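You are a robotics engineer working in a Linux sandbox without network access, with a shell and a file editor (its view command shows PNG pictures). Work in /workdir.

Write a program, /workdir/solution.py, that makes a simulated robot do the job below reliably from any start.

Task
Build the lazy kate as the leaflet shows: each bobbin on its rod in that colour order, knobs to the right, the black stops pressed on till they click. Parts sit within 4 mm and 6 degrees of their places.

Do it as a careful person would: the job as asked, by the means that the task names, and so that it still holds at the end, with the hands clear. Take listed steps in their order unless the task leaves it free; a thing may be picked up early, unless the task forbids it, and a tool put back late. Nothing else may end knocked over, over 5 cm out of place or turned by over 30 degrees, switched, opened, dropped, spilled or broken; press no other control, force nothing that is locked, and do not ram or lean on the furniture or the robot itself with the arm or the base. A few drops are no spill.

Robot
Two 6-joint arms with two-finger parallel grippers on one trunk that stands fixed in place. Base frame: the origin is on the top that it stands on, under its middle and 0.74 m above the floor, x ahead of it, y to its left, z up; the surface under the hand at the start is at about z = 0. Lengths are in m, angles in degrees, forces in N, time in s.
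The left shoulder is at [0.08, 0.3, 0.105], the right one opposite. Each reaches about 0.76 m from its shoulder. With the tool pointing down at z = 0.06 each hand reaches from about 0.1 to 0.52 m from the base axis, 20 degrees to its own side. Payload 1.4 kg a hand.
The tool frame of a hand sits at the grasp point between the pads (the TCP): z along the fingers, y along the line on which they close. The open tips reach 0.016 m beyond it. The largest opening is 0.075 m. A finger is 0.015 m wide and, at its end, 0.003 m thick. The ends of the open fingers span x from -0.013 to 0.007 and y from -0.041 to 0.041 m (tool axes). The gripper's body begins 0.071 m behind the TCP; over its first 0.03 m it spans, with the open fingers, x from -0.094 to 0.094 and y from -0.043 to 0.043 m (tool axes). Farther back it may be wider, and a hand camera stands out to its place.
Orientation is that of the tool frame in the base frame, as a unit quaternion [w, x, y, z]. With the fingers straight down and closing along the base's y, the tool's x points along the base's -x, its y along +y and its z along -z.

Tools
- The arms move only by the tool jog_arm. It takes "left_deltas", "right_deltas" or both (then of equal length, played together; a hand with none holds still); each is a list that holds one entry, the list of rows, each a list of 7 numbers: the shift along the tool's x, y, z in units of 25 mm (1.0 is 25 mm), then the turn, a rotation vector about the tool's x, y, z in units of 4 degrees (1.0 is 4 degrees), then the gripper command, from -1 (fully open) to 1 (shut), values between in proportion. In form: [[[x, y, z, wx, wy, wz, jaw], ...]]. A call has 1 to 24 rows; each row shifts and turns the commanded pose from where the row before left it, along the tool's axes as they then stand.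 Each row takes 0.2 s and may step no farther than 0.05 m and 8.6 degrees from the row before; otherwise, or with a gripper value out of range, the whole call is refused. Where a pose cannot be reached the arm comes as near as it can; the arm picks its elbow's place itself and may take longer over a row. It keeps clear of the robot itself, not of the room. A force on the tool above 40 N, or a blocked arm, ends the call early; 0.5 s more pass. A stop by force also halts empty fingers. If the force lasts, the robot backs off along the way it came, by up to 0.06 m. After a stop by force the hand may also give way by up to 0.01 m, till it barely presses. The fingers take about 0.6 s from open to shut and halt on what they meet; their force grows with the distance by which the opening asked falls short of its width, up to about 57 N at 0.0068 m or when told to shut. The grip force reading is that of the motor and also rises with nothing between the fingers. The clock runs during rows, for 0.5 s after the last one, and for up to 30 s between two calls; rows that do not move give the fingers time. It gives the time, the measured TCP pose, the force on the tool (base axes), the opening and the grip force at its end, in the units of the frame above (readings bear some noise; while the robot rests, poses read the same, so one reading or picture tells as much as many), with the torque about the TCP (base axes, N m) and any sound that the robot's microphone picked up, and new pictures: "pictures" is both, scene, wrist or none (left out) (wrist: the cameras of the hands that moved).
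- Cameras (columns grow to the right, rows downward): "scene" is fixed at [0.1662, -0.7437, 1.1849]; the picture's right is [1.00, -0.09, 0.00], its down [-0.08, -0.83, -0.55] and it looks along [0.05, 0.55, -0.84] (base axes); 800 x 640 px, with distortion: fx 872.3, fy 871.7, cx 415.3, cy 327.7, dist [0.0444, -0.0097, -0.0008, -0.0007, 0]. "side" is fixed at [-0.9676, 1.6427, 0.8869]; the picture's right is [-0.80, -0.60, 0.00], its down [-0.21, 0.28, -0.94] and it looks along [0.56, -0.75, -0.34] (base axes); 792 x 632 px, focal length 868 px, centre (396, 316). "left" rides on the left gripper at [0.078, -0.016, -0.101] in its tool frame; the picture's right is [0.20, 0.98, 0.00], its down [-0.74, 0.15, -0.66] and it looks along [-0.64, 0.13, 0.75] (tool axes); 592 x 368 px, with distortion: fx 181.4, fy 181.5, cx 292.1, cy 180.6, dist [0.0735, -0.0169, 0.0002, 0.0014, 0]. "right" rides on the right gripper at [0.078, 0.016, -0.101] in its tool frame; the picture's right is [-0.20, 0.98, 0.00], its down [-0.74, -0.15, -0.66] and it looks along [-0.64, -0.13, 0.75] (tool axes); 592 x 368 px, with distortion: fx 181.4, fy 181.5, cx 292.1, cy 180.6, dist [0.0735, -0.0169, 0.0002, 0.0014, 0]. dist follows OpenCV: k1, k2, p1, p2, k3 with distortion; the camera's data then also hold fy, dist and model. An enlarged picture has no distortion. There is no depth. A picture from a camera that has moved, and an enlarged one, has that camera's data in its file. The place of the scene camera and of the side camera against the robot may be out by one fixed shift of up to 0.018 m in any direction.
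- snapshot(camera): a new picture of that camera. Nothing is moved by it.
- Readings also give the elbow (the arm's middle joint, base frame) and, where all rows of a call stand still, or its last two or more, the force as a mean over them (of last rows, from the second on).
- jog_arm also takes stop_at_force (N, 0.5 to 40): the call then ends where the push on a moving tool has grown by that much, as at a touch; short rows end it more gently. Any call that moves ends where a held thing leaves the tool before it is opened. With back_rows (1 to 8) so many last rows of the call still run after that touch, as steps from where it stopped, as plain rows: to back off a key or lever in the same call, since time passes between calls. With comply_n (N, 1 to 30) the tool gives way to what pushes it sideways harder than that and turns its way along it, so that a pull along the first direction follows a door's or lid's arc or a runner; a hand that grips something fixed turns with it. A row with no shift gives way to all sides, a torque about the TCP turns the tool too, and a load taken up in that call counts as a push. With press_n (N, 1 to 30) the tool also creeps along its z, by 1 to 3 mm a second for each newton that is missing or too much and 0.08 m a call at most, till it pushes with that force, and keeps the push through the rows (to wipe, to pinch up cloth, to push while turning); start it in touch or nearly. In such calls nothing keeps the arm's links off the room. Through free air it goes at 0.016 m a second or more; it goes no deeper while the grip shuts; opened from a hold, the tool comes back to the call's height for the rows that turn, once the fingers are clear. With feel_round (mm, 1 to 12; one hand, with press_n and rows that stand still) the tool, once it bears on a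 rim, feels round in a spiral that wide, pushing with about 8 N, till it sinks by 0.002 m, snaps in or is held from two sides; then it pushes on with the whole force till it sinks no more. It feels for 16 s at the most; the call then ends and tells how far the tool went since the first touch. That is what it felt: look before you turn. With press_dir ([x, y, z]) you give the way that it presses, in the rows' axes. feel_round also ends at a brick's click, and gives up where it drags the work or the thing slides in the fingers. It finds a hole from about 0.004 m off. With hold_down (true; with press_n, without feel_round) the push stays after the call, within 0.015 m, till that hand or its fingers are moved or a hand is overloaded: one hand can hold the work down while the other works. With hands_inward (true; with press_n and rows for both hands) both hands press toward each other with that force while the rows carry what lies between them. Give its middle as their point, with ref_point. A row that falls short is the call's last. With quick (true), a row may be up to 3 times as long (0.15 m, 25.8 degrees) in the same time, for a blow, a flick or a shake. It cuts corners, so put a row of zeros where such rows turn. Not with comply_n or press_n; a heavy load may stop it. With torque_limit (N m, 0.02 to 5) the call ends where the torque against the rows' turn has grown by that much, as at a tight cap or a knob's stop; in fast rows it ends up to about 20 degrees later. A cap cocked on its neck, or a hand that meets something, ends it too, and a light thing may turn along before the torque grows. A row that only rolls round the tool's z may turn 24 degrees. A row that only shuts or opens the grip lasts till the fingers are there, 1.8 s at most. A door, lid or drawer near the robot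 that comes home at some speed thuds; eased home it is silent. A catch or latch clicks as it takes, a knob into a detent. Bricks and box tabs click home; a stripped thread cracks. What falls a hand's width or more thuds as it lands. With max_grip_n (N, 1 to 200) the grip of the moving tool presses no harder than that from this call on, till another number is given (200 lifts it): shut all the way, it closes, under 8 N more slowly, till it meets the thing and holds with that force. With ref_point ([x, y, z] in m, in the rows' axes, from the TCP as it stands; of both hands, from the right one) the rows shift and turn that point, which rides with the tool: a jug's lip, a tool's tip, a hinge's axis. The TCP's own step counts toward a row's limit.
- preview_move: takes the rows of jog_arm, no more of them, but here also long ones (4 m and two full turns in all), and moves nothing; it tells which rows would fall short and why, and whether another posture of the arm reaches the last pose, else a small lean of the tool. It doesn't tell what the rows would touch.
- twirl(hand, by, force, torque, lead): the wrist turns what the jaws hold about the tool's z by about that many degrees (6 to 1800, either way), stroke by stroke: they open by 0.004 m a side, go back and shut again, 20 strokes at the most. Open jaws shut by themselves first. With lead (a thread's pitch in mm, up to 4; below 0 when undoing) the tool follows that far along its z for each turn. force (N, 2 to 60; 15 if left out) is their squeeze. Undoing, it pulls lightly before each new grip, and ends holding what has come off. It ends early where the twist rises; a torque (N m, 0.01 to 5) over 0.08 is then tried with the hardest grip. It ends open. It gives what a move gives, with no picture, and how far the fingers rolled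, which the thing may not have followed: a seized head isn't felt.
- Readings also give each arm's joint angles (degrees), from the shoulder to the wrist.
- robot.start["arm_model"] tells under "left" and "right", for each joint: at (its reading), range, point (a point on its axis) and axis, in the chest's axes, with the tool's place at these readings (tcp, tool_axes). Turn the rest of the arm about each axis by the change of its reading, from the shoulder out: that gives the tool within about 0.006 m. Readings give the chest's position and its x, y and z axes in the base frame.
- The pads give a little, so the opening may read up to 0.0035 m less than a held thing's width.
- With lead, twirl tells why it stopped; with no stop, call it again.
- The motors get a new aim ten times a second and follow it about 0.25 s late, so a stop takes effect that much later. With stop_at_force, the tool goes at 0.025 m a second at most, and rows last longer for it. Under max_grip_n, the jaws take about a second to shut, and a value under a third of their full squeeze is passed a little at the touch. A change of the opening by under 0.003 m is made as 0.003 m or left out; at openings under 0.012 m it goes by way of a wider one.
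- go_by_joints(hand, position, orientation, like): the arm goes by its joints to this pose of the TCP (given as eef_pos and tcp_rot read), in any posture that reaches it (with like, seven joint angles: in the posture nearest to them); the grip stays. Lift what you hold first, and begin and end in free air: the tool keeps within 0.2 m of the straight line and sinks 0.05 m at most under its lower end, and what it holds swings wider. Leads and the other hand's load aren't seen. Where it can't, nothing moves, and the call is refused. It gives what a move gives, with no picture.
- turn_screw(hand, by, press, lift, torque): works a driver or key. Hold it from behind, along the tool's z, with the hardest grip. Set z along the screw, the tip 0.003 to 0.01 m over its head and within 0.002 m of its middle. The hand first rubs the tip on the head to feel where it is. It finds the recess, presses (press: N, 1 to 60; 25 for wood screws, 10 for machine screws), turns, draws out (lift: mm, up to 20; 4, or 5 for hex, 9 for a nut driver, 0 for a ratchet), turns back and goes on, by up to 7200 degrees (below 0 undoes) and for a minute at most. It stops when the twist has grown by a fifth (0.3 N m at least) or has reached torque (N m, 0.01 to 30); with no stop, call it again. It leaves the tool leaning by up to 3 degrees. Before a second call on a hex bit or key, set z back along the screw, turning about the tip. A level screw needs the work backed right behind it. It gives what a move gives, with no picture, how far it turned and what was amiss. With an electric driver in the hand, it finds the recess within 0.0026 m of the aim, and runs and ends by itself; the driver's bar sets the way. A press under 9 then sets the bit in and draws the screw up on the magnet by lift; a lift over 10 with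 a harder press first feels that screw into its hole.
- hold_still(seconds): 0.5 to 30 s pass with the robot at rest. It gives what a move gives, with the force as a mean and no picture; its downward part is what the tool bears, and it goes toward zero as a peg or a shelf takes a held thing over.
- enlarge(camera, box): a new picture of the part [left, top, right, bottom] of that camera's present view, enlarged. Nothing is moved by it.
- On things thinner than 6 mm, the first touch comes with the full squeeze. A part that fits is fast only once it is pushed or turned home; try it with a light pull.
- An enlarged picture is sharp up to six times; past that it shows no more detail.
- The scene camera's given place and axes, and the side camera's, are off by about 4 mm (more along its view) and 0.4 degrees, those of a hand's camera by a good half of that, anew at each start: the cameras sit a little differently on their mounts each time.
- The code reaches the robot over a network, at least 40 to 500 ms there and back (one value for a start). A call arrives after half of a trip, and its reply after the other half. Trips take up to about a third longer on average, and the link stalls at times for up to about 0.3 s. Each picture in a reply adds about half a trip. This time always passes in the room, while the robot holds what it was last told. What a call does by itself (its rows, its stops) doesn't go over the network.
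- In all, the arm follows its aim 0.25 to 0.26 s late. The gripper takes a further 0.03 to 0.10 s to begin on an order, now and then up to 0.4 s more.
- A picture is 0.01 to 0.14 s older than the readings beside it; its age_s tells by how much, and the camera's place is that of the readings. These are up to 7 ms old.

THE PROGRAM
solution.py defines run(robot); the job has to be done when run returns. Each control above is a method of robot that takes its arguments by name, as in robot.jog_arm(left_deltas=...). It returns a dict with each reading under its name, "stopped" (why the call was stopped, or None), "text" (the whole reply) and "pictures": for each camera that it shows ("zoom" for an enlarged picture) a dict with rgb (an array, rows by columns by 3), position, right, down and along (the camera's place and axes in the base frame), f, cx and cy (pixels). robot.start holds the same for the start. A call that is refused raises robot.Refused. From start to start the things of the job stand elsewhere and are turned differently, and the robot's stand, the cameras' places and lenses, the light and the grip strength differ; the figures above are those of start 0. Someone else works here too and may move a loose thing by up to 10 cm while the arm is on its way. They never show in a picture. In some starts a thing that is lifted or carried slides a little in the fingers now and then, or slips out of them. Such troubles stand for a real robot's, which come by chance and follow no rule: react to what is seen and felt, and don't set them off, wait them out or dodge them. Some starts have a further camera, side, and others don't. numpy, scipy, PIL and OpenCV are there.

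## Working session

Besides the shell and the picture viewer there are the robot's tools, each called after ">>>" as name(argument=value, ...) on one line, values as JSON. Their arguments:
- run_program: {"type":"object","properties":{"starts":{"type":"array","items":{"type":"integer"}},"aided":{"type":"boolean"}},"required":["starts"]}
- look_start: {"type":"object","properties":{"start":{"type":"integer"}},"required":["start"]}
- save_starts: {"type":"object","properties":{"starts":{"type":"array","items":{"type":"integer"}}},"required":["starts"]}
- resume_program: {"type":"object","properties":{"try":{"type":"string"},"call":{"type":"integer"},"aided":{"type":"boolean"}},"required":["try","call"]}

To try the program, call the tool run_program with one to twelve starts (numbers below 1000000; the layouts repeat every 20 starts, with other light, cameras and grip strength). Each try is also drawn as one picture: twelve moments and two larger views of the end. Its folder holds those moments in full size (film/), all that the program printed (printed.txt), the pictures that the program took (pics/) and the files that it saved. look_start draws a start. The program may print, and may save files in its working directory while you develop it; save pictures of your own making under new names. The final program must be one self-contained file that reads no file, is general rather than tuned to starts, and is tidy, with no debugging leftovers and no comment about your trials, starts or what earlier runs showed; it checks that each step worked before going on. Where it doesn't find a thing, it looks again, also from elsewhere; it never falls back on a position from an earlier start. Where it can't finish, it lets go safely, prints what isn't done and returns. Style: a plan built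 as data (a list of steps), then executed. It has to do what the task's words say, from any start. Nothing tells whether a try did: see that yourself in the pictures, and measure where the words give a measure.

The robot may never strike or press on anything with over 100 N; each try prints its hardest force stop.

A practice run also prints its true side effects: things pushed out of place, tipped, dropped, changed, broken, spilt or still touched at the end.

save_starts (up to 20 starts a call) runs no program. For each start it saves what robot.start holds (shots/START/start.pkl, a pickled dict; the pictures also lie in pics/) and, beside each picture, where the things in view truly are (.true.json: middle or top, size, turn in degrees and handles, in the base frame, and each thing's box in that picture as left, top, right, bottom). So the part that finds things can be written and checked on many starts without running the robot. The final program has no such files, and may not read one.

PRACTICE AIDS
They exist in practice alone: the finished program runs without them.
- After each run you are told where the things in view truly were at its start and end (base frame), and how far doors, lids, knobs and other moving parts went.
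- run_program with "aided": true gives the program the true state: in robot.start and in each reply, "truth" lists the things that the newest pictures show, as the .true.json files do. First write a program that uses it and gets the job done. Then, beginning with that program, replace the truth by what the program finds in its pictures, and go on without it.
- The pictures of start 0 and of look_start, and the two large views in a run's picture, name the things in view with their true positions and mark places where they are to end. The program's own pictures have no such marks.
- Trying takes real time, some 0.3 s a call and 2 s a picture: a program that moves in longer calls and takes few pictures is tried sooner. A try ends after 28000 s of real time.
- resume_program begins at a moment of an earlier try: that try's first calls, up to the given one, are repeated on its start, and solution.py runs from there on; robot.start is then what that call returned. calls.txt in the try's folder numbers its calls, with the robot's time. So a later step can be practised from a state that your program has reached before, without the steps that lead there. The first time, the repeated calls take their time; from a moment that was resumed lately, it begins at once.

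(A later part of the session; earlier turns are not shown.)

```bash
cd /workdir; cat src/d_vision.py
```

```text
# ---------------------------------------------------------------- what is where, and how surely

class Node:
    """A rigid thing or a camera, placed against its parent. Its unknowns are a twist in its own axes."""
    size = 6

    def __init__(self, name, local, shape=None, parent=None):
        self.name, self.local, self.shape, self.parent = name, local, shape, parent
        self.slot = slice(0, 0)

    @property
    def T(self):
        return self.local if self.parent is None else self.parent.T @ self.local

    def basis(self):
        return np.eye(6)[:, :self.size]

    def nudge(self, step):
        self.local = self.local @ twist_pose(self.basis() @ step)

    def memento(self):
        return self.local

    def restore(self, memento):
        self.local = memento


class View:
    """A picture and the node of the camera that took it."""

    def __init__(self, picture, camera):
        self.camera, self.rgb = camera, picture["rgb"]
        self.focus = np.array([picture["f"], picture.get("fy", picture["f"])])
        self.centre = np.array([picture["cx"], picture["cy"]]) + PIXEL_ORIGIN
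        self.dist = picture.get("dist")
        self.extent = np.array(self.rgb.shape[1::-1])
        self.smooth = cv2.GaussianBlur(self.rgb.astype(np.float32), (0, 0), 0.6)

    def pixels(self, points):
        """Pixels of points that are given in the camera's frame."""
        p = points[..., :2] / np.maximum(points[..., 2:], 1e-3)
        if self.dist is not None:
            k1, k2, p1, p2, _ = self.dist
            x, y = p[..., 0], p[..., 1]
            r2 = np.minimum(x * x + y * y, 3.5)
            gain = 1 + k1 * r2 + k2 * r2 * r2
            p = np.stack([x * gain + 2 * p1 * x * y + p2 * (r2 + 2 * x * x),
                          y * gain + 2 * p2 * x * y + p1 * (r2 + 2 * y * y)], -1)
        return p * self.focus + self.centre

    def inside(self, uv, margin):
        return np.all((uv > margin) & (uv < self.extent - 1 - margin), -1)

    def colours(self, uv, image=None):
        uv = uv.astype(np.float32)
        return cv2.remap(self.smooth if image is None else image, uv[..., 0], uv[..., 1], cv2.INTER_LINEAR,
                         borderMode=cv2.BORDER_REPLICATE)


PIXEL_ORIGIN = -0.5


def camera_pose(picture):
    u, _, v = np.linalg.svd(np.array([picture["right"], picture["down"], picture["along"]]).T)
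    return pose(picture["position"], u @ v)


def edge_odds(step, expected, known):
    """Log odds that a step of tone is the expected edge rather than a plain face or another edge."""
    def density(centre, width):
        return np.exp(-0.5 * np.sum(((step - centre) / width) ** 2, -1)) / np.prod(width, -1)

    chroma = np.linalg.norm(expected[..., 1:], axis=-1, keepdims=True)
    width = np.concatenate([0.35 + 0.2 * np.abs(expected[..., :1]) + 0.1 * chroma,
                            0.07 + 0.15 * chroma + 0.15 * np.abs(expected[..., 1:])], -1)
    any_edge = density(0, np.array([0.7, 0.3, 0.3]))
    plain = density(0, np.array([0.06, 0.035, 0.035]))
    this_edge = np.where(known, density(0.85 * expected, width), any_edge)
    return np.clip(np.log((0.9 * this_edge + 0.1 * any_edge + 1e-9) / (0.3 * plain + 0.7 * any_edge + 1e-9)) + 1, -2, 4)


class Marks:
    """Points on the edges that a view should show, with the step of tone to expect across each."""

    def __init__(self, world, view, things, spacing, reach):
        self.view, self.things = view, things
        camera = view.camera.T
        rows = []
        for index, thing in enumerate(things):
            T = inv(camera) @ thing.T
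            outline = thing.shape.outline(inv(T)[:3, 3])
            points = apply(T, outline[:, :3])
            uv = view.pixels(points)
            seen = (points[:, 2] > 0.015) & view.inside(uv, 3)
            outline, points, uv = outline[seen], points[seen], uv[seen]
            along = view.pixels(points + outline[:, 3:6] @ T[:3, :3].T) - uv
            hollow = view.pixels(points + 0.1 * MM * outline[:, 6:] @ T[:3, :3].T) - uv
            travelled = np.cumsum(np.linalg.norm(along, axis=1)) // spacing
            pick = np.flatnonzero(np.diff(travelled, prepend=0))
            normal = unit(along)[:, ::-1] * [1, -1]
            rows.append(np.c_[np.full(len(uv), index), outline[:, :3], points, uv, normal,
                              np.sign(np.sum(hollow * normal, 1))][pick])
        rows = np.vstack(rows)
        points, normal = rows[:, 4:7], rows[:, 9:11]
        aside = np.c_[normal, np.zeros(len(rows))] * points[:, 2:] * reach / view.focus[0]
        rays = unit(np.vstack([points, points + aside, points - aside])) @ camera[:3, :3].T
        core, look, owner, screened = (a.reshape(3, len(rows), *a.shape[1:]) for a in world.cast(camera[:3, 3], rays))
        own = np.array([world.nodes.index(t) for t in things])[rows[:, 0].astype(int)]
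        for side, sign in ((1, 1), (2, -1)):
            look[side, (rows[:, 11] == sign) & (owner[side] == own), 0] -= 0.75
        distance = np.linalg.norm(points, axis=1)
        keep = (core[0] > distance - 0.1 * MM) & np.all(screened > distance, 0)
        expected = (look[1] - look[2])[keep]
        self.known = ~np.isnan(expected[:, 0])
        self.expected = np.nan_to_num(expected)
        self.owner, self.local = rows[keep, 0].astype(int), rows[keep, 1:4]
        self.normal = normal[keep]

    def __len__(self):
        return len(self.owner)

    def linearise(self, world):
        """The marks' pixels, and how they move with the world's unknowns."""
        to_camera = inv(self.view.camera.T)
        own_motion = world.motion(self.view.camera)
        uv, jacobian = np.zeros((len(self), 2)), np.zeros((len(self), 2, world.count))
        for index, thing in enumerate(self.things):
            mine = self.owner == index
            points = apply(to_camera @ thing.T, self.local[mine])
            uv[mine] = self.view.pixels(points)
            by_shift = np.stack([self.view.pixels(points + 1e-5 * axis) - uv[mine] for axis in (X, Y, Z)], -1) / 1e-5
            by_twist = np.concatenate([by_shift, np.cross(points[:, None], by_shift)], -1)
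            jacobian[mine] = by_twist @ (adjoint(to_camera) @ (world.motion(thing) - own_motion))
        return uv, jacobian

    def odds(self, uv, reach, image=None):
        """Edge odds with the marks at these pixels (marks by trials by 2)."""
        aside = reach * self.normal[:, None]
        step = tone(self.view.colours(uv + aside, image)) - tone(self.view.colours(uv - aside, image))
        return np.where(self.view.inside(uv, 1), edge_odds(step, self.expected[:, None], self.known[:, None, None][..., 0]), -0.5)

    def candidates(self, uv, span, count=4):
        """The clearest edges along each mark's normal: their offsets in pixels and their odds."""
        offsets = np.arange(-span - 2.5, span + 2.6, 0.5)
        track = uv[:, None] + offsets[:, None] * self.normal[:, None]
        tangent = (self.normal[:, ::-1] * [-1, 1])[:, None]
        profile = sum(self.view.colours(track + k * tangent) for k in (-1.5, 0, 1.5)) / 3
        slope = np.linalg.norm(profile[:, 6:-2] - profile[:, 2:-6], axis=-1)
        tones = tone(profile)
        odds = edge_odds(tones[:, 8:] - tones[:, :-8], self.expected[:, None], self.known[:, None])[:, 1:-1]
        before, here, after = slope[:, :-2], slope[:, 1:-1], slope[:, 2:]
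        odds[(here <= before) | (here < after) | (here < 4) | ~self.view.inside(track[:, 5:-5], 2)] = -np.inf
        best = np.argsort(-odds, 1)[:, :count]
        place = offsets[5:-5] + 0.25 * (before - after) / np.minimum(before - 2 * here + after, -1e-6)
        return np.take_along_axis(place, best, 1), np.take_along_axis(odds, best, 1)


class World:
    """All nodes with one joint covariance, corrected by fitting edges to pictures (an iterated Kalman filter)."""

    def __init__(self):
        self.nodes, self.count, self.cov = [], 0, np.zeros((0, 0))
        self.random = np.random.default_rng(0)

    def add(self, node, deviation=()):
        node.slot = slice(self.count, self.count + node.size)
        self.nodes.append(node)
        self.count += node.size
        self.cov = np.pad(self.cov, (0, node.size))
        self.loosen(node, deviation)
        return node

    def loosen(self, node, deviation):
        self.cov[node.slot, node.slot] += np.diag(np.square(deviation))

    def motion(self, node):
        """The node's twist in the base frame per unit of each unknown."""
        result = np.zeros((6, self.count))
        while node is not None:
            result[:, node.slot] = adjoint(node.T) @ node.basis()
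            node = node.parent
        return result

    def hand_over(self, node, parent):
        """Let the node ride with another parent from now on."""
        change = np.eye(self.count)
        change[node.slot] = adjoint(inv(node.T)) @ (self.motion(node) - self.motion(parent))
        node.local = node.T if parent is None else inv(parent.T) @ node.T
        node.parent = parent
        self.cov = change @ self.cov @ change.T

    def doubt(self, node, against, point=(0, 0, 0)):
        """Standard deviations (mm, degrees) of a point of the node against another node, in the latter's axes."""
        frame = pose(apply(node.T, np.asarray(point) * MM), against.T[:3, :3])
        J = adjoint(inv(frame)) @ (self.motion(node) - self.motion(against))
        return np.sqrt(np.maximum(np.diag(J @ self.cov @ J.T), 0)) / spread(1, 1)

    def cast(self, eye, rays):
        """Per ray: distance to the first core, tone and node of the first face, distance to the first screen."""
        depth, core, screened = np.full((3, len(rays)), np.inf)
        look, owner = np.full((len(rays), 3), np.nan), np.full(len(rays), -1)
        for index, node in enumerate(self.nodes):
            if node.shape is None:
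                continue
            T = node.T
            for near, entry, deep, face, material in node.shape.hits(apply(inv(T), eye), rays @ T[:3, :3]):
                if material == SCREEN:
                    screened[near] = np.minimum(screened[near], entry)
                    continue
                core[near] = np.minimum(core[near], deep)
                first = entry < depth[near]
                depth[near[first]], owner[near[first]] = entry[first], index
                shade = 0.4 * (face[first] @ T[2, :3] - 1)
                look[near[first]] = np.nan if material == UNKNOWN else tone(COLOURS[material]) + shade[:, None] * X
        return core, look, owner, screened

    def memento(self):
        return [node.memento() for node in self.nodes], self.cov.copy()

    def restore(self, memento):
        for node, kept in zip(self.nodes, memento[0]):
            node.restore(kept)
        self.cov = memento[1].copy()

    def fit(self, views, things):
        """Correct all unknowns so that the edges of these things lie on those in the views."""
        values, vectors = np.linalg.eigh(self.cov)
        root = (vectors * np.sqrt(np.maximum(values, 0)))[:, values > 1e-13]
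        start = self.memento()

        def move_to(state):
            self.restore(start)
            step = root @ state
            for node in self.nodes:
                if node.size:
                    node.nudge(step[node.slot])

        def sight(spacing, reach):
            marks = [m for m in (Marks(self, view, things, spacing, reach) for view in views) if len(m)]
            return [(m, uv, jacobian @ root) for m in marks for uv, jacobian in [m.linearise(self)]]

        state, covariance = np.zeros(root.shape[1]), np.eye(root.shape[1])
        sights = sight(7, 3)
        if not sights:
            return {}
        blur = np.percentile(np.concatenate([np.linalg.norm(J, axis=(1, 2)) for _, _, J in sights]), 80)
        while blur > 2.5:
            reach = float(np.clip(blur / 2.5, 2.5, 9))
            state, covariance = self._gather(sight(max(9, 2 * reach), reach), state, covariance, reach)
            move_to(state)
            blur = 0 if reach < 4 else 1.2 * reach
        for widths in ((3, 2.2, 1.6, 1.2, 1), (1.4, 1, 0.8, 0.6, 0.6)):
            sights = sight(6, 2)
            if not sights:
                break
            state, covariance, support = self._settle(sights, state, widths)
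            move_to(state)
        self.cov = root @ covariance @ root.T
        self.surprise = np.linalg.norm(state)
        self.sights = sights
        return support if sights else {}

    def _gather(self, sights, state, covariance, reach):
        """Random search, narrowing step by step, for the state with the best edge odds."""
        images = [cv2.GaussianBlur(m.view.smooth, (0, 0), reach / 2.5) for m, _, _ in sights]
        flat = np.vstack([J.reshape(-1, len(state)) for _, _, J in sights])
        root = np.linalg.cholesky(covariance)
        _, gains, directions = np.linalg.svd(flat @ root, full_matrices=False)
        axes = root @ directions[gains > 0.5 * np.sqrt(len(flat) / 2)].T if gains[0] > 0.5 * np.sqrt(len(flat) / 2) else root @ directions[:1].T
        trials = self.random.normal(size=(900, axes.shape[1])) * 1.2
        trials[0] = 0
        for _ in range(7):
            score = -0.5 * np.sum((state + trials @ axes.T) ** 2, 1) * 4
            for (marks, uv, J), image in zip(sights, images):
                moved = uv[:, None] + np.einsum("nij,tj->nti", J @ axes, trials, optimize=True)
                score += np.maximum(marks.odds(moved, reach, image), -0.5).sum(0)
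            elite = trials[np.argsort(-score)[:24]]
            parents = elite[self.random.integers(0, 24, (3, 300))]
            parents[0] = elite[(24 * self.random.random(300) ** 2).astype(int)]
            trials = np.vstack([elite, parents[0] + 0.4 * (parents[1] - parents[2])
                                + 0.02 * self.random.normal(size=parents[0].shape)])
        narrow = flat.T @ flat / (len(flat) * (reach / 4) ** 2)
        return state + axes @ elite[0], np.linalg.inv(np.eye(len(state)) + narrow)

    def _settle(self, sights, origin, widths):
        """Least squares on the nearest fitting edges, with a narrowing tolerance."""
        found = [m.candidates(uv, np.ceil(3 * widths[0])) for m, uv, _ in sights]
        offsets, odds = (np.vstack(a) for a in zip(*found))
        J = np.vstack([np.einsum("ni,nij->nj", m.normal, jacobian) for m, _, jacobian in sights])
        owners = np.concatenate([m.owner for m, _, _ in sights])
        state = origin
        for width in widths:
            misses = offsets - (J @ (state - origin))[:, None]
            belief = np.exp(np.minimum(odds, 2.5) - 0.5 * (misses / width) ** 2)
            belief /= belief.sum(1, keepdims=True) + 1
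            weight = belief.sum(1)
            goal = (belief * offsets).sum(1) / (weight + 1e-9) + J @ origin
            trust = weight / (EDGE_NOISE * width / widths[-1]) ** 2
            covariance = np.linalg.inv(np.eye(len(state)) + J.T @ (J * trust[:, None]))
            state = covariance @ (J.T @ (trust * goal))
        self.residuals = goal - J @ state, weight
        things = sights[0][0].things
        return state, covariance, {thing: (float(np.sum(weight[owners == i] > 0.4)), int(np.sum(owners == i)))
                                   for i, thing in enumerate(things)}


EDGE_NOISE = 1.2
```

```bash
cd /workdir; cat common.py kin0.py exp_lib.py dev.py sheet.py; cat dims.json; cat cal2.py
```

```text
import numpy as np, cv2, json, pickle
def project(cam,P):
    P=np.atleast_2d(np.asarray(P,float))-np.asarray(cam['position'])
    x=P@np.asarray(cam['right']);y=P@np.asarray(cam['down']);z=P@np.asarray(cam['along'])
    x=x/z;y=y/z
    if cam.get('dist') is not None:
        k1,k2,p1,p2,k3=cam['dist'];r2=x*x+y*y
        g=1+k1*r2+k2*r2*r2+k3*r2**3
        x,y=x*g+2*p1*x*y+p2*(r2+2*x*x), y*g+p1*(r2+2*y*y)+2*p2*x*y
    return np.stack([cam['f']*x+cam['cx'],cam.get('fy',cam['f'])*y+cam['cy']],1)
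def start(i): return pickle.load(open(f'/workdir/shots/{i}/start.pkl','rb'))
def truth(i):
    import glob
    seen={}
    for f in glob.glob(f'/workdir/shots/{i}/pics/*.true.json'):
        for t in json.load(open(f))['things']: seen[(t['name'],tuple(t['centre']))]=t
    return [seen[k] for k in sorted(seen)]
def load(path):
    c=json.load(open(path+'.json'))
    c={k:(np.array(v) if isinstance(v,list) else v) for k,v in c.items()}
    c['rgb']=cv2.imread(path+'.png')[:,:,::-1].copy()
    return c
def save(path,rgb): cv2.imwrite(path,np.ascontiguousarray(rgb[:,:,::-1]))
import numpy as np
from scipy.spatial.transform import Rotation as Rot
def expm(v): return Rot.from_rotvec(v).as_matrix()
def logm(R): return Rot.from_matrix(R).as_rotvec()
def Q(q): return Rot.from_quat([q[1],q[2],q[3],q[0]]).as_matrix()
DOWN=np.diag([-1.,1,-1])
def aim(yaw=0,lean_x=0,lean_y=0):
    "yaw about vertical, then lean fingers toward +x / +y (degrees)"
    r=np.radians
    return expm([0,-r(lean_x),0])@expm([r(lean_y),0,0])@expm([0,0,r(yaw)])@DOWN
class Chain:
    def __init__(s,start,side):
        m=start['arm_model'][side]; k=[0,1,3,4,5,6]; c=np.array(start['chest position'])
        s.at=np.radians(np.array(m['at'])[k]); s.range=np.radians(np.array(m['range'])[k])
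        s.point=np.array(m['point'])[k]+c; s.axis=np.array(m['axis'])[k]; s.axis/=np.linalg.norm(s.axis,axis=1)[:,None]
        s.p=np.array(m['tcp'])+c; u,_,v=np.linalg.svd(np.array(m['tool_axes']).T); s.R=u@v
    def fk(s,q):
        R=np.eye(3);t=np.zeros(3);ax=[];pt=[]
        for i in range(6):
            ax.append(R@s.axis[i]);pt.append(R@s.point[i]+t)
            E=expm(s.axis[i]*(q[i]-s.at[i])); t=R@(s.point[i]-E@s.point[i])+t; R=R@E
        p=R@s.p+t; ax=np.array(ax);pt=np.array(pt)
        return p,R@s.R,np.vstack([np.cross(ax,p-pt).T,ax.T]),pt
    def ik(s,p,R,q=None):
        q=s.at.copy() if q is None else q.copy()
        for _ in range(60):
            pp,RR,J,_=s.fk(q); e=np.r_[p-pp,logm(R@RR.T)]
            if np.abs(e).max()<1e-6: break
            d=np.linalg.solve(J.T@J+1e-5*np.eye(6),J.T@e); q+=d*min(1,0.4/np.abs(d).max())
        return q,np.abs(e).max()
    def margin(s,q): return np.degrees(np.minimum(q-s.range[:,0],s.range[:,1]-q))
import numpy as np, pickle, time
from kin0 import *
from common import project
class Rig:
    def __init__(s,robot):
        s.r=robot; s.last=robot.start
        s.cmd={h:(np.array(robot.start[h+'_eef_pos']),Q(robot.start[h+'_tcp_rot'])) for h in ('left','right')}
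        s.jaw={'left':-1,'right':-1}; s.log=[]; s.t0=time.time(); s.cam={}
        s.note('start',robot.start)
    def note(s,tag,r):
        if 'time' in r: s.last=r
        for k,v in r.get('pictures',{}).items():
            if k!='zoom': s.cam[k]=v
        s.log.append((tag,{k:v for k,v in s.last.items() if k not in('pictures','text')},{k:{a:b for a,b in v.items() if a!='rgb'} for k,v in r.get('pictures',{}).items()},r.get('truth')))
        pickle.dump(s.log,open('log.pkl','wb'))
    def go(s,left=None,right=None,step=0.035,n=None,tag='',**kw):
        T={h:t for h,t in (('left',left),('right',right)) if t is not None}
        N=n or 1
        for h,t in T.items():
            p,R=s.cmd[h]; N=max(N,int(np.ceil(np.linalg.norm(t[0]-p)/step)),int(np.ceil(np.degrees(np.linalg.norm(logm(R.T@t[1])))/8)))
        for h,t in T.items():
            p,R=s.cmd[h]; w=logm(R.T@t[1])/N; d=(np.array(t[0])-p)/N; rows=[]
            if len(t)>2: s.jaw[h]=t[2]
            for i in range(N):
                rows.append([*map(float,R.T@d/0.025),*map(float,np.degrees(w)/4),s.jaw[h]]); R=R@expm(w)
            kw[h+'_deltas']=[rows]; s.cmd[h]=(np.array(t[0],float),t[1])
        r=s.r.jog_arm(**kw); s.note(tag,r)
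        out=f"{len(s.log)-1} {tag} t={r['time']} rt={time.time()-s.t0:.0f} {r['stopped']}"
        for h in T:
            out+=f" | {h} dp={np.round((np.array(r[h+'_eef_pos'])-s.cmd[h][0])*1000,1)} dr={np.round(np.degrees(logm(Q(r[h+'_tcp_rot'])@s.cmd[h][1].T)),1)} F={r[h+'_force']} w={r[h+'_grip_width']}"
        out+=' '.join(l for l in r['text'].split('\n') if 'reach' in l or 'sound' in l or 'click' in l)
        print(out,file=open("log.txt","a")); return r
    def zoom(s,cam,P,mag,tag=''):
        c=s.cam[cam]; u,v=project(c,P)[0]; H,W=c['rgb'].shape[:2]; w,h=W/mag/2,H/mag/2
        u=np.clip(u,w,W-w);v=np.clip(v,h,H-h)
        r=s.r.enlarge(camera=cam,box=[float(u-w),float(v-h),float(u+w),float(v+h)]); s.note(tag+' '+cam,r); return r
import glob,pickle,json,time,sys
def source(names): return ''.join(open(glob.glob(f'/workdir/src/{n}_*.py')[0]).read() for n in names)
def draw(g,world,view,things,scale=1,spacing=4):
    import cv2,numpy as np
    m=g['Marks'](world,view,things,spacing,2); im=cv2.resize(view.rgb,None,fx=scale,fy=scale,interpolation=cv2.INTER_CUBIC).copy()
    if len(m):
        uv,_=m.linearise(world); off,odds=m.candidates(uv,3); ok=((np.abs(off)<1)&(odds>0)).any(1)
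        for p,o in zip(uv,ok):
            q=np.round((p+0.5)*scale-0.5).astype(int); im[q[1],q[0]]=(0,255,0) if o else (255,0,255)
            if scale>1: im[q[1]:q[1]+2,q[0]:q[0]+2]=im[q[1],q[0]]
    return im
def tile(ims,cols,out='/workdir/view/s.png'):
    import cv2,numpy as np
    H=max(a.shape[0] for a in ims);W=max(a.shape[1] for a in ims)
    S=np.zeros((H*((len(ims)+cols-1)//cols),W*cols,3),np.uint8)
    for i,a in enumerate(ims): S[i//cols*H:i//cols*H+a.shape[0],i%cols*W:i%cols*W+a.shape[1]]=a
    cv2.imwrite(out,S[:,:,::-1])
import sys,cv2,numpy as np,glob
def sheet(files,out,cols=3,w=None):
    ims=[]
    for f in files:
        a=cv2.imread(f)
        if w: a=cv2.resize(a,(w,int(a.shape[0]*w/a.shape[1])),interpolation=cv2.INTER_AREA)
        cv2.putText(a,f.split('/')[-1][:-4],(3,14),0,0.5,(0,255,0),1); ims.append(a)
    H=max(a.shape[0] for a in ims);W=max(a.shape[1] for a in ims)
    S=np.zeros((H*((len(ims)+cols-1)//cols),W*cols,3),np.uint8)
    for i,a in enumerate(ims): S[i//cols*H:i//cols*H+a.shape[0],i%cols*W:i%cols*W+a.shape[1]]=a
    cv2.imwrite(out,S)
if __name__=='__main__':
    d=sys.argv[1]; cols=int(sys.argv[2])
    sheet([sorted(glob.glob(f'{d}/{n}*.png'))[0] for n in sys.argv[3:]],'/workdir/view/s.png',cols)
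{"slot_y": 50.96827349055011, "slot_w": 12.57201216042556, "slot_l": 200.68924413347068, "slot_x": 12.06568070538809, "ph_x": -106.8669774544483, "ph_r": 6.3315401273115155, "hole_p": 67.99355817705076, "hole_z": 11.976985538234782, "hole_r": 3.4002723531703314, "fl_in": 37.314601134623146, "fl_c": 0.9695509085093577, "bore": 4.150770054317021, "y_end": 19.916432520078317, "y_mid": 21.971993877915946, "y_h": 22.60826226311937, "k_out": -11.475838882933628, "k_in": 12.71518826626304, "k_co": 3.018858135101801, "k_ro": 7.969941693805041, "k_ci": 2.916541324979674, "k_ri": 8.866049767343645, "sh_r": 2.952989645433099, "tip": 141.79238749664108, "tip_l": 4.853026793220989, "tip_r": 0.33575179828833035, "rod_y": -377.46826311792387, "rod_z": 26.834522023374173, "s_c": 4.002814833657526, "s_r": 7.943913348917062, "s_hole": 2.7591712115558376, "s_y": 265.52325604710876, "p_top": 78.55766587954766, "p_r": 5.888326767002633, "p_c": 0.9956409743204908, "ring_z": 87.94671746867878, "ring_R": 9.623593548891039, "ring_r": 7.553782573378973, "mat_x": 281.8622776206211, "mat_y": 851.0019728453732, "br_x": 21.018556360886276, "br_w": 5.828618502134203, "br_h": 4.2333733151297475, "br_l": 91.76758254420794, "sr_x": 10.54320252935374, "sr_w": 3.8310505943493105, "sr_h": 2.1762507882623594, "sr_l": 19.75518421322379, "dr_y": 10.372432556950827, "dr_w": 6.96191786715194, "dr_h": 11.140778428517484, "dr_l": 119.57154924606334, "pb_w": 31.700765969630424, "pb_h": 17.3402676432398, "fb_y": -261.6969851074081, "fb_w": 7.892472119211342, "fb_h": 19.279365725511656, "fb_l": 194.21626758448127, "rb_y": -377.75483338151656, "rb_w": 7.8988887028612105, "rb_h": 11.255810155554618, "rb_l": 193.67550374351333, "base_l": 247.7778788874707, "base_w": 143.94155318736776, "base_h": 19.736743088267076, "board_l":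 199.69498069955725, "board_w": 12.010992921538037, "board_h": 61.547102548916406, "fl_r": 26.972517660641483, "fl_out": 42.6136174736493, "k_r": 11.020025214164505, "s_R": 10.93685911293418, "s_l": 9.559793498584968, "br_o": -3.781468794440216, "sr_o": -1.798862844931252, "rod_x": 0.2574742393500862, "bob_x": 0.581614979037241, "bob_z": -0.6446137479515227, "stop_x": 0.1979996534509558, "stop_z": -0.572724816239403, "post_x": 0.20976283885032682, "post_y": 0.11932249024085251}from dev import *; from common import load,save
import os
from scipy.spatial import cKDTree
exec(source('abd'))
D=dict(slot_y=51,slot_w=12.6,slot_l=200.6,slot_x=12,ph_x=-107,ph_r=6.3,hole_p=68,hole_z=12.5,hole_r=3.5,
 fl_in=37.5,fl_c=0.8,bore=4,y_end=20,y_mid=22,y_h=15,
 k_out=-11,k_in=11,k_co=3,k_ro=8,k_ci=2,k_ri=9,sh_r=3,tip=142,tip_l=6,tip_r=1,rod_y=-378.5,rod_z=27,
 s_c=5,s_r=8,s_hole=3.5,s_y=265,p_top=79,p_r=6,p_c=1.5,ring_z=88.5,ring_R=9.5,ring_r=6.5,
 mat_x=282,mat_y=852,br_x=23,br_w=5,br_h=4.5,br_l=91,sr_x=11,sr_w=3.5,sr_h=2.5,sr_l=20,dr_y=10.3,dr_w=8,dr_h=12,dr_l=120,
 pb_w=30,pb_h=20,fb_y=-262,fb_w=8,fb_h=18,fb_l=196,rb_y=-378,rb_w=8,rb_h=10,rb_l=196,base_l=248,base_w=144,base_h=20,board_l=200,board_w=12,board_h=62,fl_r=27,fl_out=42.5,k_r=11,s_R=11,s_l=10)
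D.update(br_o=-4,sr_o=-2,rod_x=0,bob_x=0,bob_z=0,stop_x=0,stop_z=0,post_x=0,post_y=0)
if os.path.exists('dims.json'): D.update(json.load(open('dims.json')))
def shapes(D):
    d=type('D',(),D); S={}
    k=Shape().box((2,0,5),(d.mat_x,d.mat_y,6),'mat',False).box((2,0,3.5),(290,860,7),'rail',False)
    for s in(-1,1):
        k.line((2+s*d.mat_x/2,-420,8),(2+s*d.mat_x/2,420,8)).line((-135,s*d.mat_y/2,8),(139,s*d.mat_y/2,8))
        for x in(-84,6,96): k.box((x+d.br_o+s*d.br_x,165,8+d.br_h/2),(d.br_w,d.br_l,d.br_h),'rail')
        for x in(-96,-41,14): k.box((x+d.sr_o+s*d.sr_x,265,8+d.sr_h/2),(d.sr_w,d.sr_l,d.sr_h),'rail')
        for y in(335,395): k.box((2,y+s*d.dr_y,8+d.dr_h/2),(d.dr_l,d.dr_w,d.dr_h),'rail')
    k.box((92,265,8+d.pb_h/2),(d.pb_w,d.pb_w,d.pb_h),'rail').box((2,d.fb_y,8+d.fb_h/2),(d.fb_l,d.fb_w,d.fb_h),'rail').box((2,d.rb_y,8+d.rb_h/2),(d.rb_l,d.rb_w,d.rb_h),'rail')
    S['kit']=k
    b=Shape().box((0,0,d.base_h/2-10),(d.base_l,d.base_w,d.base_h),'base'); z=d.base_h-10
    for y in(-d.slot_y,d.slot_y):
        for s in(-1,1):
            b.line((d.slot_x-d.slot_l/2,y+s*d.slot_w/2,z),(d.slot_x+d.slot_l/2,y+s*d.slot_w/2,z),-s*Y)
            b.line((d.slot_x+s*d.slot_l/2,y-d.slot_w/2,z),(d.slot_x+s*d.slot_l/2,y+d.slot_w/2,z),-s*X)
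    S['base']=b.ring((d.ph_x,0,z),Z,d.ph_r,True)
    b=Shape().box((0,0,d.board_h/2-31),(d.board_l,d.board_w,d.board_h),'board')
    for x in(-d.hole_p,0,d.hole_p):
        for s in(-1,1): b.ring((x,s*d.board_w/2,d.hole_z),Y,d.hole_r,True)
    S['board']=b
    for c in('red','teal','yellow'):
        b=Shape().lathe(Y,[(-d.fl_in,d.y_end),(-d.y_h,d.y_mid),(d.y_h,d.y_mid),(d.fl_in,d.y_end)],c,(0,3))
        for s in(-1,1): b.lathe(Y,[(s*d.fl_in,d.fl_r),(s*(d.fl_out-d.fl_c),d.fl_r),(s*d.fl_out,d.fl_r-d.fl_c)],'flange',(0,2)).ring((0,s*d.fl_out,0),Y,d.bore,True)
        S[c]=b
    o=d.rod_y+378.5
    S['rod']=Shape().lathe(Y,[(o+d.k_out,d.k_ro),(o+d.k_out+d.k_co,d.k_r),(o+d.k_in-d.k_ci,d.k_r),(o+d.k_in,d.k_ri)],'knob').lathe(Y,[(o+d.k_in,d.sh_r),(o+d.tip-d.tip_l,d.sh_r),(o+d.tip,d.tip_r)],'steel',(0,2))
    o=d.s_y-265
    S['stop']=Shape().lathe(Y,[(o-d.s_l,d.s_R),(o+d.s_l-d.s_c,d.s_R),(o+d.s_l,d.s_r)],'stop').ring((0,o-d.s_l,0),Y,d.s_hole,True)
    S['post']=Shape().lathe(Z,[(10,d.p_r),(d.p_top-d.p_c,d.p_r),(d.p_top,d.p_r-d.p_c)],'post',(1,2)).ring((0,0,d.ring_z),X,d.ring_R).ring((0,0,d.ring_z),X,d.ring_r)
    def mv(sh,v):
        sh.off=np.array(v)*MM
    for c in S: S[c].off=np.zeros(3)
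    mv(S['rod'],(d.rod_x,0,d.rod_z-27)); mv(S['stop'],(d.stop_x,0,d.stop_z)); mv(S['post'],(d.post_x,d.post_y,0))
    for c in('red','teal','yellow'): mv(S[c],(d.bob_x,0,d.bob_z))
    return S
def world_for(b,D):
    w=World(); P=lambda x,y,z: pose(b+np.array([x,y,z])*MM); S=shapes(D)
    L=[('kit',P(0,0,0)),('base',P(0,0,18)),('board',P(2,335,39)),('board',P(2,395,39)),('yellow',P(-84,165,35)),('teal',P(6,165,35)),('red',P(96,165,35)),('post',P(92,265,0))]
    L+=[('rod',P(x,-378.5,27)) for x in(-73,2,77)]+[('stop',P(x,265,19)) for x in(-96,-41,14)]
    return w,[w.add(Node(n,T,S[n]),spread(0,0)) for n,T in L]
RUNS={'004_start4':[0.315,0.005,0],'004_start13':[0.315,0.055,0]}
def groups(run):
    "list of (log entry, camera name, plain picture, zooms)"
    log=pickle.load(open(f'runs/{run}/log.pkl','rb')); files=sorted(glob.glob(f'runs/{run}/pics/*.png')); zs=[f for f in files if 'zoom' in f]
    plain={c:[f for f in files if f.endswith(c+'.png')] for c in('left','right','scene','side')}; G=[];cur={}
    for tag,r,pics,_ in log:
        for c in pics:
            if c=='zoom': cur[tag.strip()][3].append(load(zs.pop(0)[:-4]))
            else: cur[c]=[r,c,load(plain[c].pop(0)[:-4]),[]]; G.append(cur[c])
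    return G
if __name__=='__main__':
    data=[]
    cache=pickle.load(open('cams.pkl','rb')) if os.path.exists('cams.pkl') else {}
    for run,b in RUNS.items():
        for gi,(r,c,pic,zs) in enumerate(groups(run)):
            w,th=world_for(np.array(b),D); T0=camera_pose(pic); t=time.time()
            if (run,gi) in cache: cam=w.add(Node('cam',cache[run,gi]),spread(2,0.3))
            else:
                cam=w.add(Node('cam',T0),spread(8,0.5) if c in('scene','side') else spread(8,2.5))
                sup=w.fit([View(pic,cam)],th); w.loosen(cam,spread(1,0.2))
                print(run,gi,c,np.round(pose_twist(inv(T0)@cam.T)/spread(1,1),1),np.sum(list(sup.values()),0),'%.1fs'%(time.time()-t))
            views=[View(z,cam) for z in zs] or [View(pic,cam)]
            cache[run,gi]=cam.T
            if zs: data.append((run,gi,w,th,cam,views))
    keys=list(D)
    for it in range(int(sys.argv[1])):
        S=shapes(D); SP=[shapes({**D,k:D[k]+0.02}) for k in keys]; A=np.eye(len(keys))/1.0**2; g=np.zeros(len(keys)); tot=[0,0,0]; back=[]
        for run,gi,w,th,cam,views in data:
            for n in th: n.local=n.local@pose(S[n.name].off-getattr(n,'off',0)); n.off=S[n.name].off; n.shape=S[n.name]
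            rows=[]
            for v in views:
                m=Marks(w,v,th,8,2); uv,J=m.linearise(w); J=np.einsum('ni,nij->nj',m.normal,J)[:,cam.slot]
                width=max(0.7,float(sys.argv[2])*0.7**it); off,odds=m.candidates(uv,np.ceil(3*width))
                bel=np.exp(np.minimum(odds,2.5)-0.5*(off/width)**2); bel/=bel.sum(1,keepdims=True)+1; wt=bel.sum(1); goal=(bel*off).sum(1)/(wt+1e-9)
                JD=np.zeros((len(m),len(keys)))
                for i,n in enumerate(th):
                    mine=m.owner==i
                    if not mine.any(): continue
                    T=inv(cam.T)@n.T; eye=inv(T)[:3,3]; o0=n.shape.outline(eye); idx=cKDTree(o0[:,:3]).query(m.local[mine])[1]
                    for j,sp in enumerate(SP):
                        do=sp[n.name].off-n.off
                        if not do.any() and all(a[1:]==b[1:] for a,b in zip(sp[n.name].tubes,n.shape.tubes)) and all(np.array_equal(a[1],b[1]) and a[2]==b[2] for a,b in zip(sp[n.name].solids,n.shape.solids)) and all(np.array_equal(a,b) for a,b in zip(sp[n.name].edges,n.shape.edges)): continue
                        o1=sp[n.name].outline(eye); p=o1[idx,:3] if len(o1)==len(o0) else o1[cKDTree(o1[:,:3]).query(m.local[mine])[1],:3]
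                        JD[mine,j]=np.sum((v.pixels(apply(T,p+do))-uv[mine])*m.normal[mine],1)/0.02
                rows.append((J,JD,goal,wt))
            J,JD,goal,wt=(np.concatenate(a) for a in zip(*rows))
            H=np.linalg.inv(J.T@(J*wt[:,None])+np.diag(spread(3,0.5)**-2)); B=J.T@(JD*wt[:,None]); h=J.T@(wt*goal)
            A+=JD.T@(JD*wt[:,None])-B.T@H@B; g+=JD.T@(wt*goal)-B.T@H@h; back.append((H,B,h)); tot=np.add(tot,[wt.sum(),len(wt),(wt*goal**2).sum()])
        step=np.linalg.solve(A,g)
        for (run,gi,w,th,cam,views),(H,B,h) in zip(data,back): cam.nudge(H@(h-B@step)); cache[run,gi]=cam.T
        for k,s in zip(keys,step): D[k]=float(D[k]+s)
        print(it,tot[0]/tot[1],np.sqrt(tot[2]/tot[0]),keys[np.abs(step).argmax()],np.abs(step).max())
    print({k:round(v,2) for k,v in D.items()}); json.dump(D,open('dims.json','w')); pickle.dump(cache,open('cams.pkl','wb'))
    pick=[d for d in data if d[0]=='004_start4']
    tile([draw(globals(),d[2],d[5][0],d[3],1,3) for d in pick if d[5][0].extent[0]==592][:12],3)
```

View /workdir/start0/pics/000_scene.png

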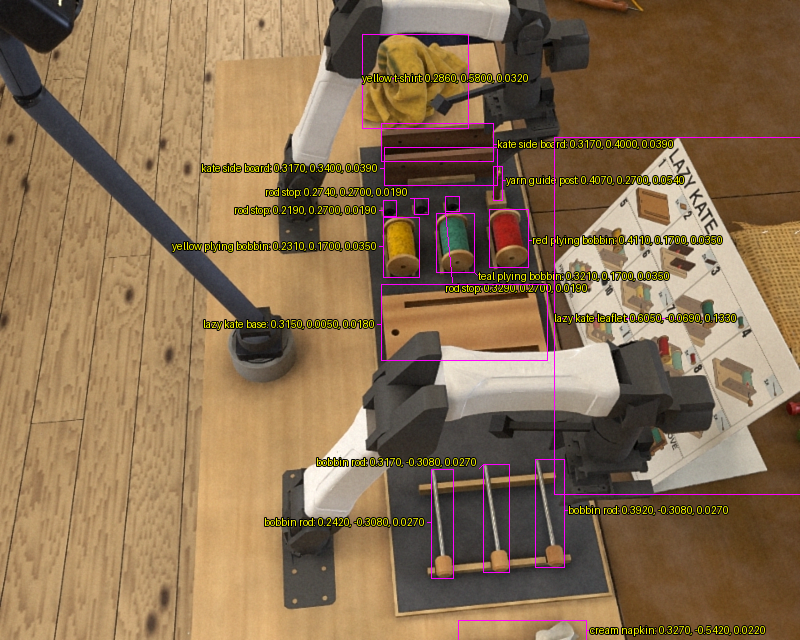

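```bash
cd /workdir; cat solution.py; cat cal4.py | head -60; ls runs/005_start4 runs/005_start4/pics | head -100; cat runs/005_start4/log.txt
```

```text
import sys; sys.path.insert(0,'/workdir')
from exp_lib import *
def run(robot):
    g=Rig(robot)
    b=np.array([t for t in robot.start['truth'] if t['name']=='lazy kate base'][0]['centre']); b[2]=0
    P=lambda x,y,z: b+[x,y,z]
    c=robot.start['pictures']['side']['position']
    p=P(0.0,-0.17,0.08); v=(c-p-[0,0,0.04]); v/=np.linalg.norm(v)
    z=-np.array([0,0,1.]); z-=v*(z@v); z/=np.linalg.norm(z)
    R1=np.c_[v,np.cross(z,v),z]; R2=np.c_[np.cross(v,z),v,z]
    if R2[0,0]>0.9 or R2[1,0]>0: R2=R2@np.diag([-1,-1,1])
    R3=R2@np.diag([-1,-1,1])
    for R in (R1,R3):
      for jaw in (-1,0.4):
        g.go((P(0,0.05,0.1),aim(0,10),jaw),(p,R,jaw),n=5,pictures='wrist')
        g.zoom('right',p+[0,0,0.0],1.6); g.zoom('side',p-0.05*z,4.5)
    for jaw in (-1,-0.2,0.4,0.7):
        g.go((P(0.02,0.01,0.06),aim(-30,10),jaw),(P(0.0,-0.25,0.09),aim(0,0),jaw),n=5,pictures='wrist')
        g.zoom('left',P(0.02,0.01,0.08),1.7)
    for jaw in (-1,-0.2,0.4,0.7):
        g.go((P(0.02,0.25,0.13),aim(0,10),jaw),(P(0.02,-0.01,0.06),aim(30,10),jaw),n=5,pictures='wrist')
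        g.zoom('right',P(0.02,-0.01,0.08),1.7)
from cal2 import *; from kin0 import Chain,Q
from common import start
from scipy.optimize import least_squares
np.set_printoptions(precision=2,suppress=True,linewidth=200)
cache=pickle.load(open('cams.pkl','rb'))
for run,st in (('004_start4',4),('004_start13',13)):
  for side in('left','right'):
    ch=Chain(start(st),side); rows=[]
    for gi,(r,c,pic,zs) in enumerate(groups(run)):
        if c!=side: continue
        q=np.radians(np.array(r[side+'_joint angles'])[[0,1,3,4,5,6]]); Tr=pose(r[side+'_eef_pos'],Q(r[side+'_tcp_rot'])); Tc=camera_pose(pic)
        rows.append((q,Tr,Tc,cache[run,gi],np.array(r[side+'_force']),np.array(r[side+'_torque'])))
    M=np.array([pose_twist(inv(a[1])@a[2]) for a in rows]); print(run,side,'mount',M.mean(0)/spread(1,1),M.std(0)/spread(1,1))
    E=np.array([pose_twist(inv(pose(*ch.fk(a[0])[:2]))@a[1]) for a in rows]); print('  fk-vs-read',E.mean(0)/spread(1,1),E.std(0)/spread(1,1))
    def grav(q):
        p,R,J,pt=ch.fk(q); pts=[(pt[1]+pt[2])/2,(pt[2]+pt[3])/2,pt[3],pt[4],p-0.12*R[:,2]]; ms=[1.2,0.9,0.4,0.4,0.9]; first=[1,2,2,3,5]; g=np.zeros(6)
        for P,m,f in zip(pts,ms,first):
            for j in range(f+1): g[j]+=J[3:,j]@np.cross(P-pt[j],[0,0,-9.8*m])
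        return g
    def res(x,mode,prior=True):
        out=[]
        for q,Tr,Tc,Tt,F,Tq in rows:
            J=ch.fk(q)[2]; tau=J.T@np.r_[F,Tq]
            dq=x[:6]*DEG+(x[18:24]*DEG*grav(q) if mode>0 else 0)+(x[24:30]*DEG*tau if mode>1 else 0)
            T=twist_pose(x[12:18]*spread(1,1))@pose(*ch.fk(q+dq)[:2])@inv(pose(*ch.fk(q)[:2]))@Tc@twist_pose(x[6:12]*spread(1,1))
            out.append(pose_twist(inv(T)@Tt)/spread(1,1))
        out=np.array(out)
        return np.r_[(out/[.4,.4,.4,.1,.1,.1]).ravel(),x[:6]/2,x[6:9]/2,x[9:12]/0.25,x[12:15]/1,x[15:18]/0.1,x[18:24]/1,x[24:30]/1] if prior else out
    for mode in(0,1,2):
        x=least_squares(res,np.zeros(30),args=(mode,)).x; print('  mode',mode,'rms',res(x,mode,False).std(0),'dq',x[:6],'mount',x[6:12]); 
        if mode: print('       base',x[12:18],'sag',x[18:24],'fr',x[24:30])
print(grav(ch.at))
runs/005_start4:
calls.txt
film
film.png
log.pkl
log.txt
pics
printed.txt
solution.py

runs/005_start4/pics:
000_left.json
000_left.png
000_right.json
000_right.png
000_scene.json
000_scene.png
000_side.json
000_side.png
001_left.json
001_left.png
001_right.json
001_right.png
002_zoom.json
002_zoom.png
003_zoom.json
003_zoom.png
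004_left.json
004_left.png
004_right.json
004_right.png
005_zoom.json
005_zoom.png
006_zoom.json
006_zoom.png
007_left.json
007_left.png
007_right.json
007_right.png
009_zoom.json
009_zoom.png
010_zoom.json
010_zoom.png
011_left.json
011_left.png
011_right.json
011_right.png
012_zoom.json
012_zoom.png
013_zoom.json
013_zoom.png
014_left.json
014_left.png
014_right.json
014_right.png
015_zoom.json
015_zoom.png
016_left.json
016_left.png
016_right.json
016_right.png
018_zoom.json
018_zoom.png
019_left.json
019_left.png
019_right.json
019_right.png
020_zoom.json
020_zoom.png
021_left.json
021_left.png
021_right.json
021_right.png
022_zoom.json
022_zoom.png
023_left.json
023_left.png
023_right.json
023_right.png
025_zoom.json
025_zoom.png
026_left.json
026_left.png
026_right.json
026_right.png
027_zoom.json
027_zoom.png
028_left.json
028_left.png
028_right.json
028_right.png
029_zoom.json
029_zoom.png
030_left.json
030_left.png
030_right.json
030_right.png
032_zoom.json
032_zoom.png
1  t=2.2 rt=5 None | left dp=[-1.7  0.2  0.7] dr=[ 0.   0.2 -0.2] F=[-2.0, 2.9, -0.6] w=0.075 | right dp=[1.  1.9 0.4] dr=[ 0.5 -0.7 -0.6] F=[-1.8, -0.4, 0.3] w=0.075
4  t=4.4 rt=12 None | left dp=[-0.9 -0.2 -0.2] dr=[ 0.1  0.  -0.3] F=[0.9, -0.1, 0.7] w=0.0221 | right dp=[ 0.3  1.4 -0.8] dr=[ 0.1 -0.2 -0.3] F=[0.7, 0.5, -0.1] w=0.0221
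7  t=7.7 rt=20 None | left dp=[ 0.  -0.4  0.1] dr=[ 0.   0.  -0.1] F=[-1.8, 0.7, -1.5] w=0.075 | right dp=[-0.9  0.1  0.3] dr=[0.1 0.5 0.2] F=[-2.0, -0.6, -1.7] w=0.075
10  t=9.9 rt=27 None | left dp=[-0.2 -0.6  0.1] dr=[ 0.   0.  -0.2] F=[0.0, -0.4, 0.6] w=0.0221 | right dp=[-0.4  0.1  0.4] dr=[0.  0.3 0.2] F=[0.6, 1.0, -1.0] w=0.0227
13  t=12.5 rt=35 None | left dp=[-0.8  0.6  0.5] dr=[0.  0.  0.3] F=[2.1, -1.9, 0.9] w=0.075 | right dp=[ 0.2 -0.7 -0.6] dr=[-0.3  0.2 -0.1] F=[3.7, 1.3, 0.0] w=0.0744
15  t=14.4 rt=41 None | left dp=[-0.5  0.3  0.7] dr=[-0.   0.1  0.2] F=[-1.5, 2.7, -0.4] w=0.045 | right dp=[ 0.  -0.8 -0.5] dr=[-0.3  0.2 -0.2] F=[0.7, 1.0, -0.5] w=0.0452
17  t=16.3 rt=47 None | left dp=[-0.2  0.4  0.4] dr=[-0.   0.1  0.1] F=[-1.6, 2.7, -0.1] w=0.023 | right dp=[ 0.  -1.1 -0.7] dr=[-0.3  0.2 -0.2] F=[1.3, 1.0, 0.1] w=0.0224
19  t=18.2 rt=52 None | left dp=[0.3 1.  0.4] dr=[-0.   0.1  0.2] F=[-2.1, 1.7, -0.4] w=0.0111 | right dp=[ 0.  -1.1 -0.4] dr=[-0.2  0.1  0. ] F=[2.5, -0.4, -0.4] w=0.0113
21  t=20.5 rt=58 None | left dp=[ 1.2  0.3 -0.1] dr=[ 0.4 -0.3  0.3] F=[-1.8, -0.3, -1.9] w=0.0749 | right dp=[ 0.2  1.4 -0.1] dr=[ 0.3 -0.  -0.2] F=[-3.5, -3.8, -0.8] w=0.0745
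23  t=22.4 rt=63 None | left dp=[0.9 0.5 0.2] dr=[ 0.2 -0.2  0.1] F=[-0.5, 0.4, -1.6] w=0.0449 | right dp=[ 0.2  0.5 -1.3] dr=[ 0.2  0.1 -0.2] F=[1.1, 2.0, 1.5] w=0.0445
25  t=24.4 rt=68 None | left dp=[0.  0.3 0. ] dr=[ 0.2 -0.2  0. ] F=[2.2, -0.5, 0.8] w=0.0229 | right dp=[ 0.3  0.7 -1. ] dr=[ 0.2  0.1 -0.2] F=[-0.4, -1.9, -1.0] w=0.0225
27  t=26.3 rt=73 None | left dp=[0.  0.3 0. ] dr=[ 0.2 -0.2  0. ] F=[0.3, -0.6, 0.1] w=0.0109 | right dp=[-0.5 -0.2 -1.9] dr=[ 0.   0.3 -0.2] F=[2.4, 3.6, 0.0] w=0.0114
```

```bash
cd /workdir; python3 sheet.py runs/005_start4/pics 3 025_zoom 027_zoom 029_zoom 015_zoom 018_zoom 020_zoom 023_right 028_right 014_left
```

```text
(no output)
```

View /workdir/view/s.png

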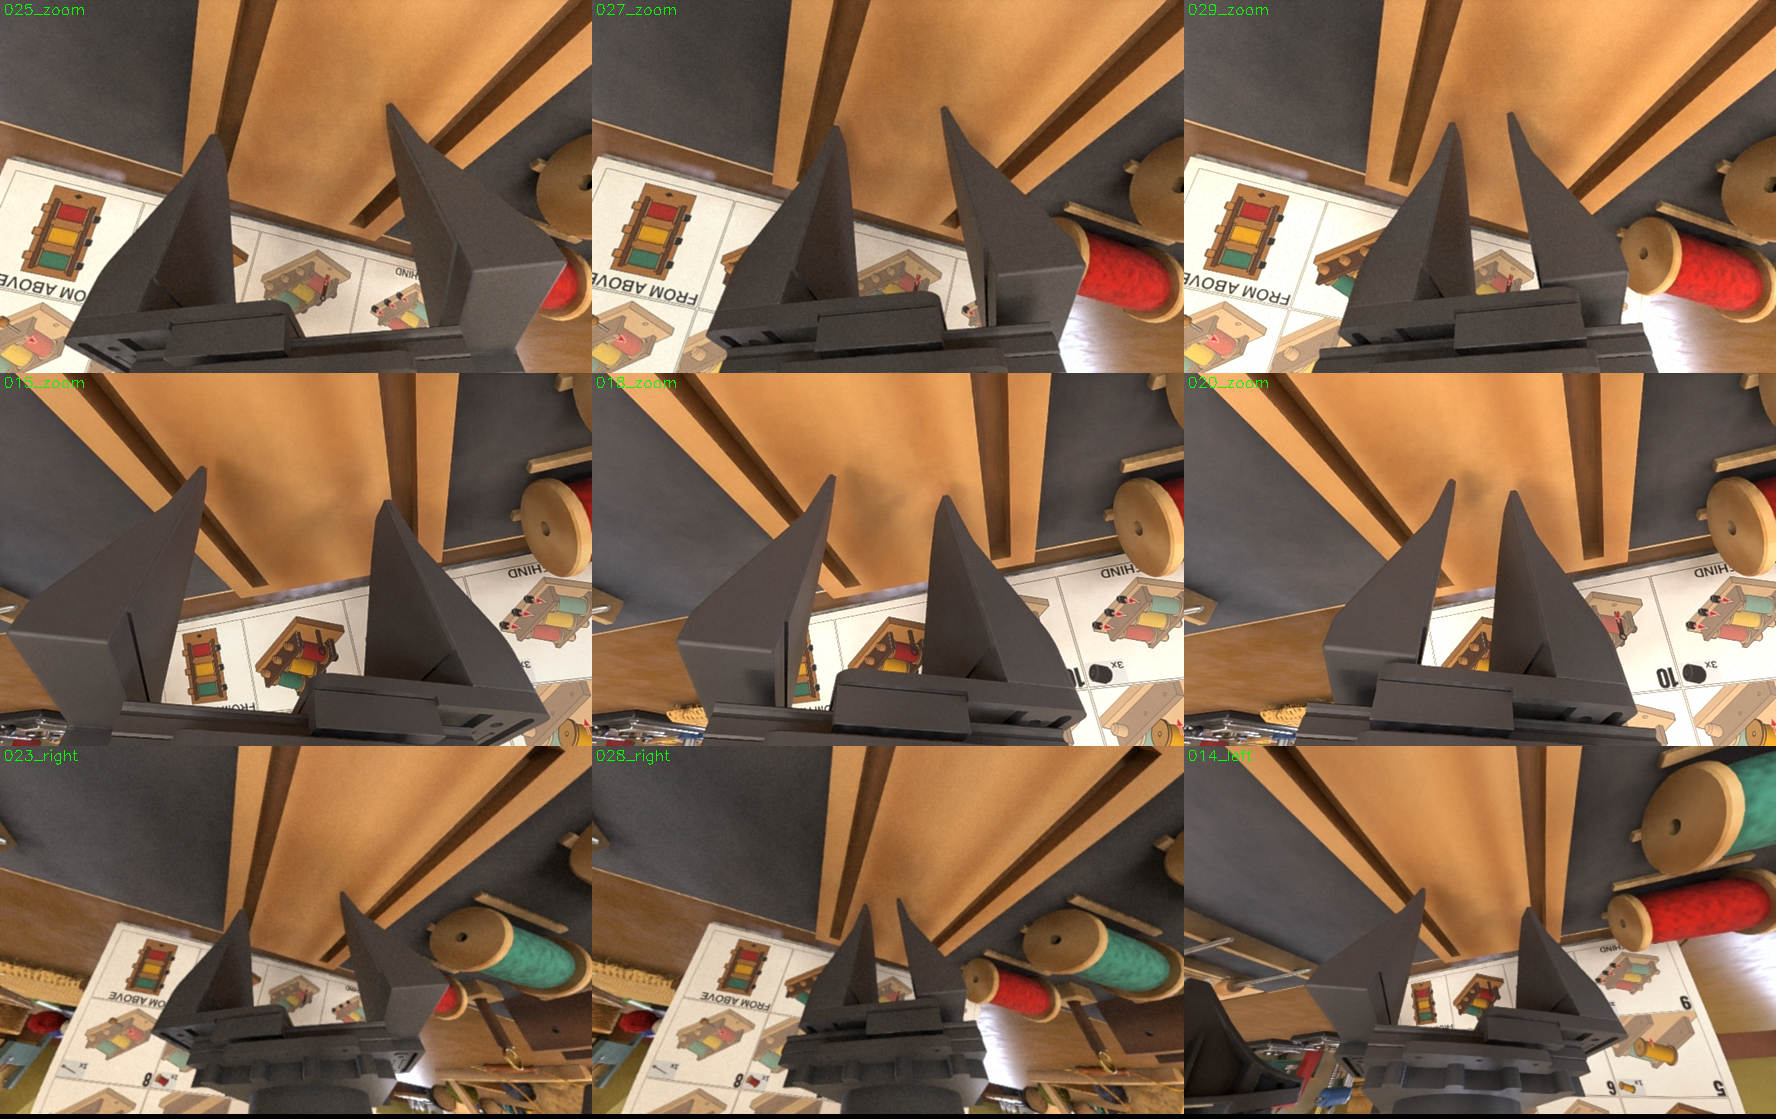

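```bash
cd /workdir; python3 sheet.py runs/005_start4/pics 2 003_zoom 006_zoom 010_zoom 013_zoom
```

```text
(no output)
```

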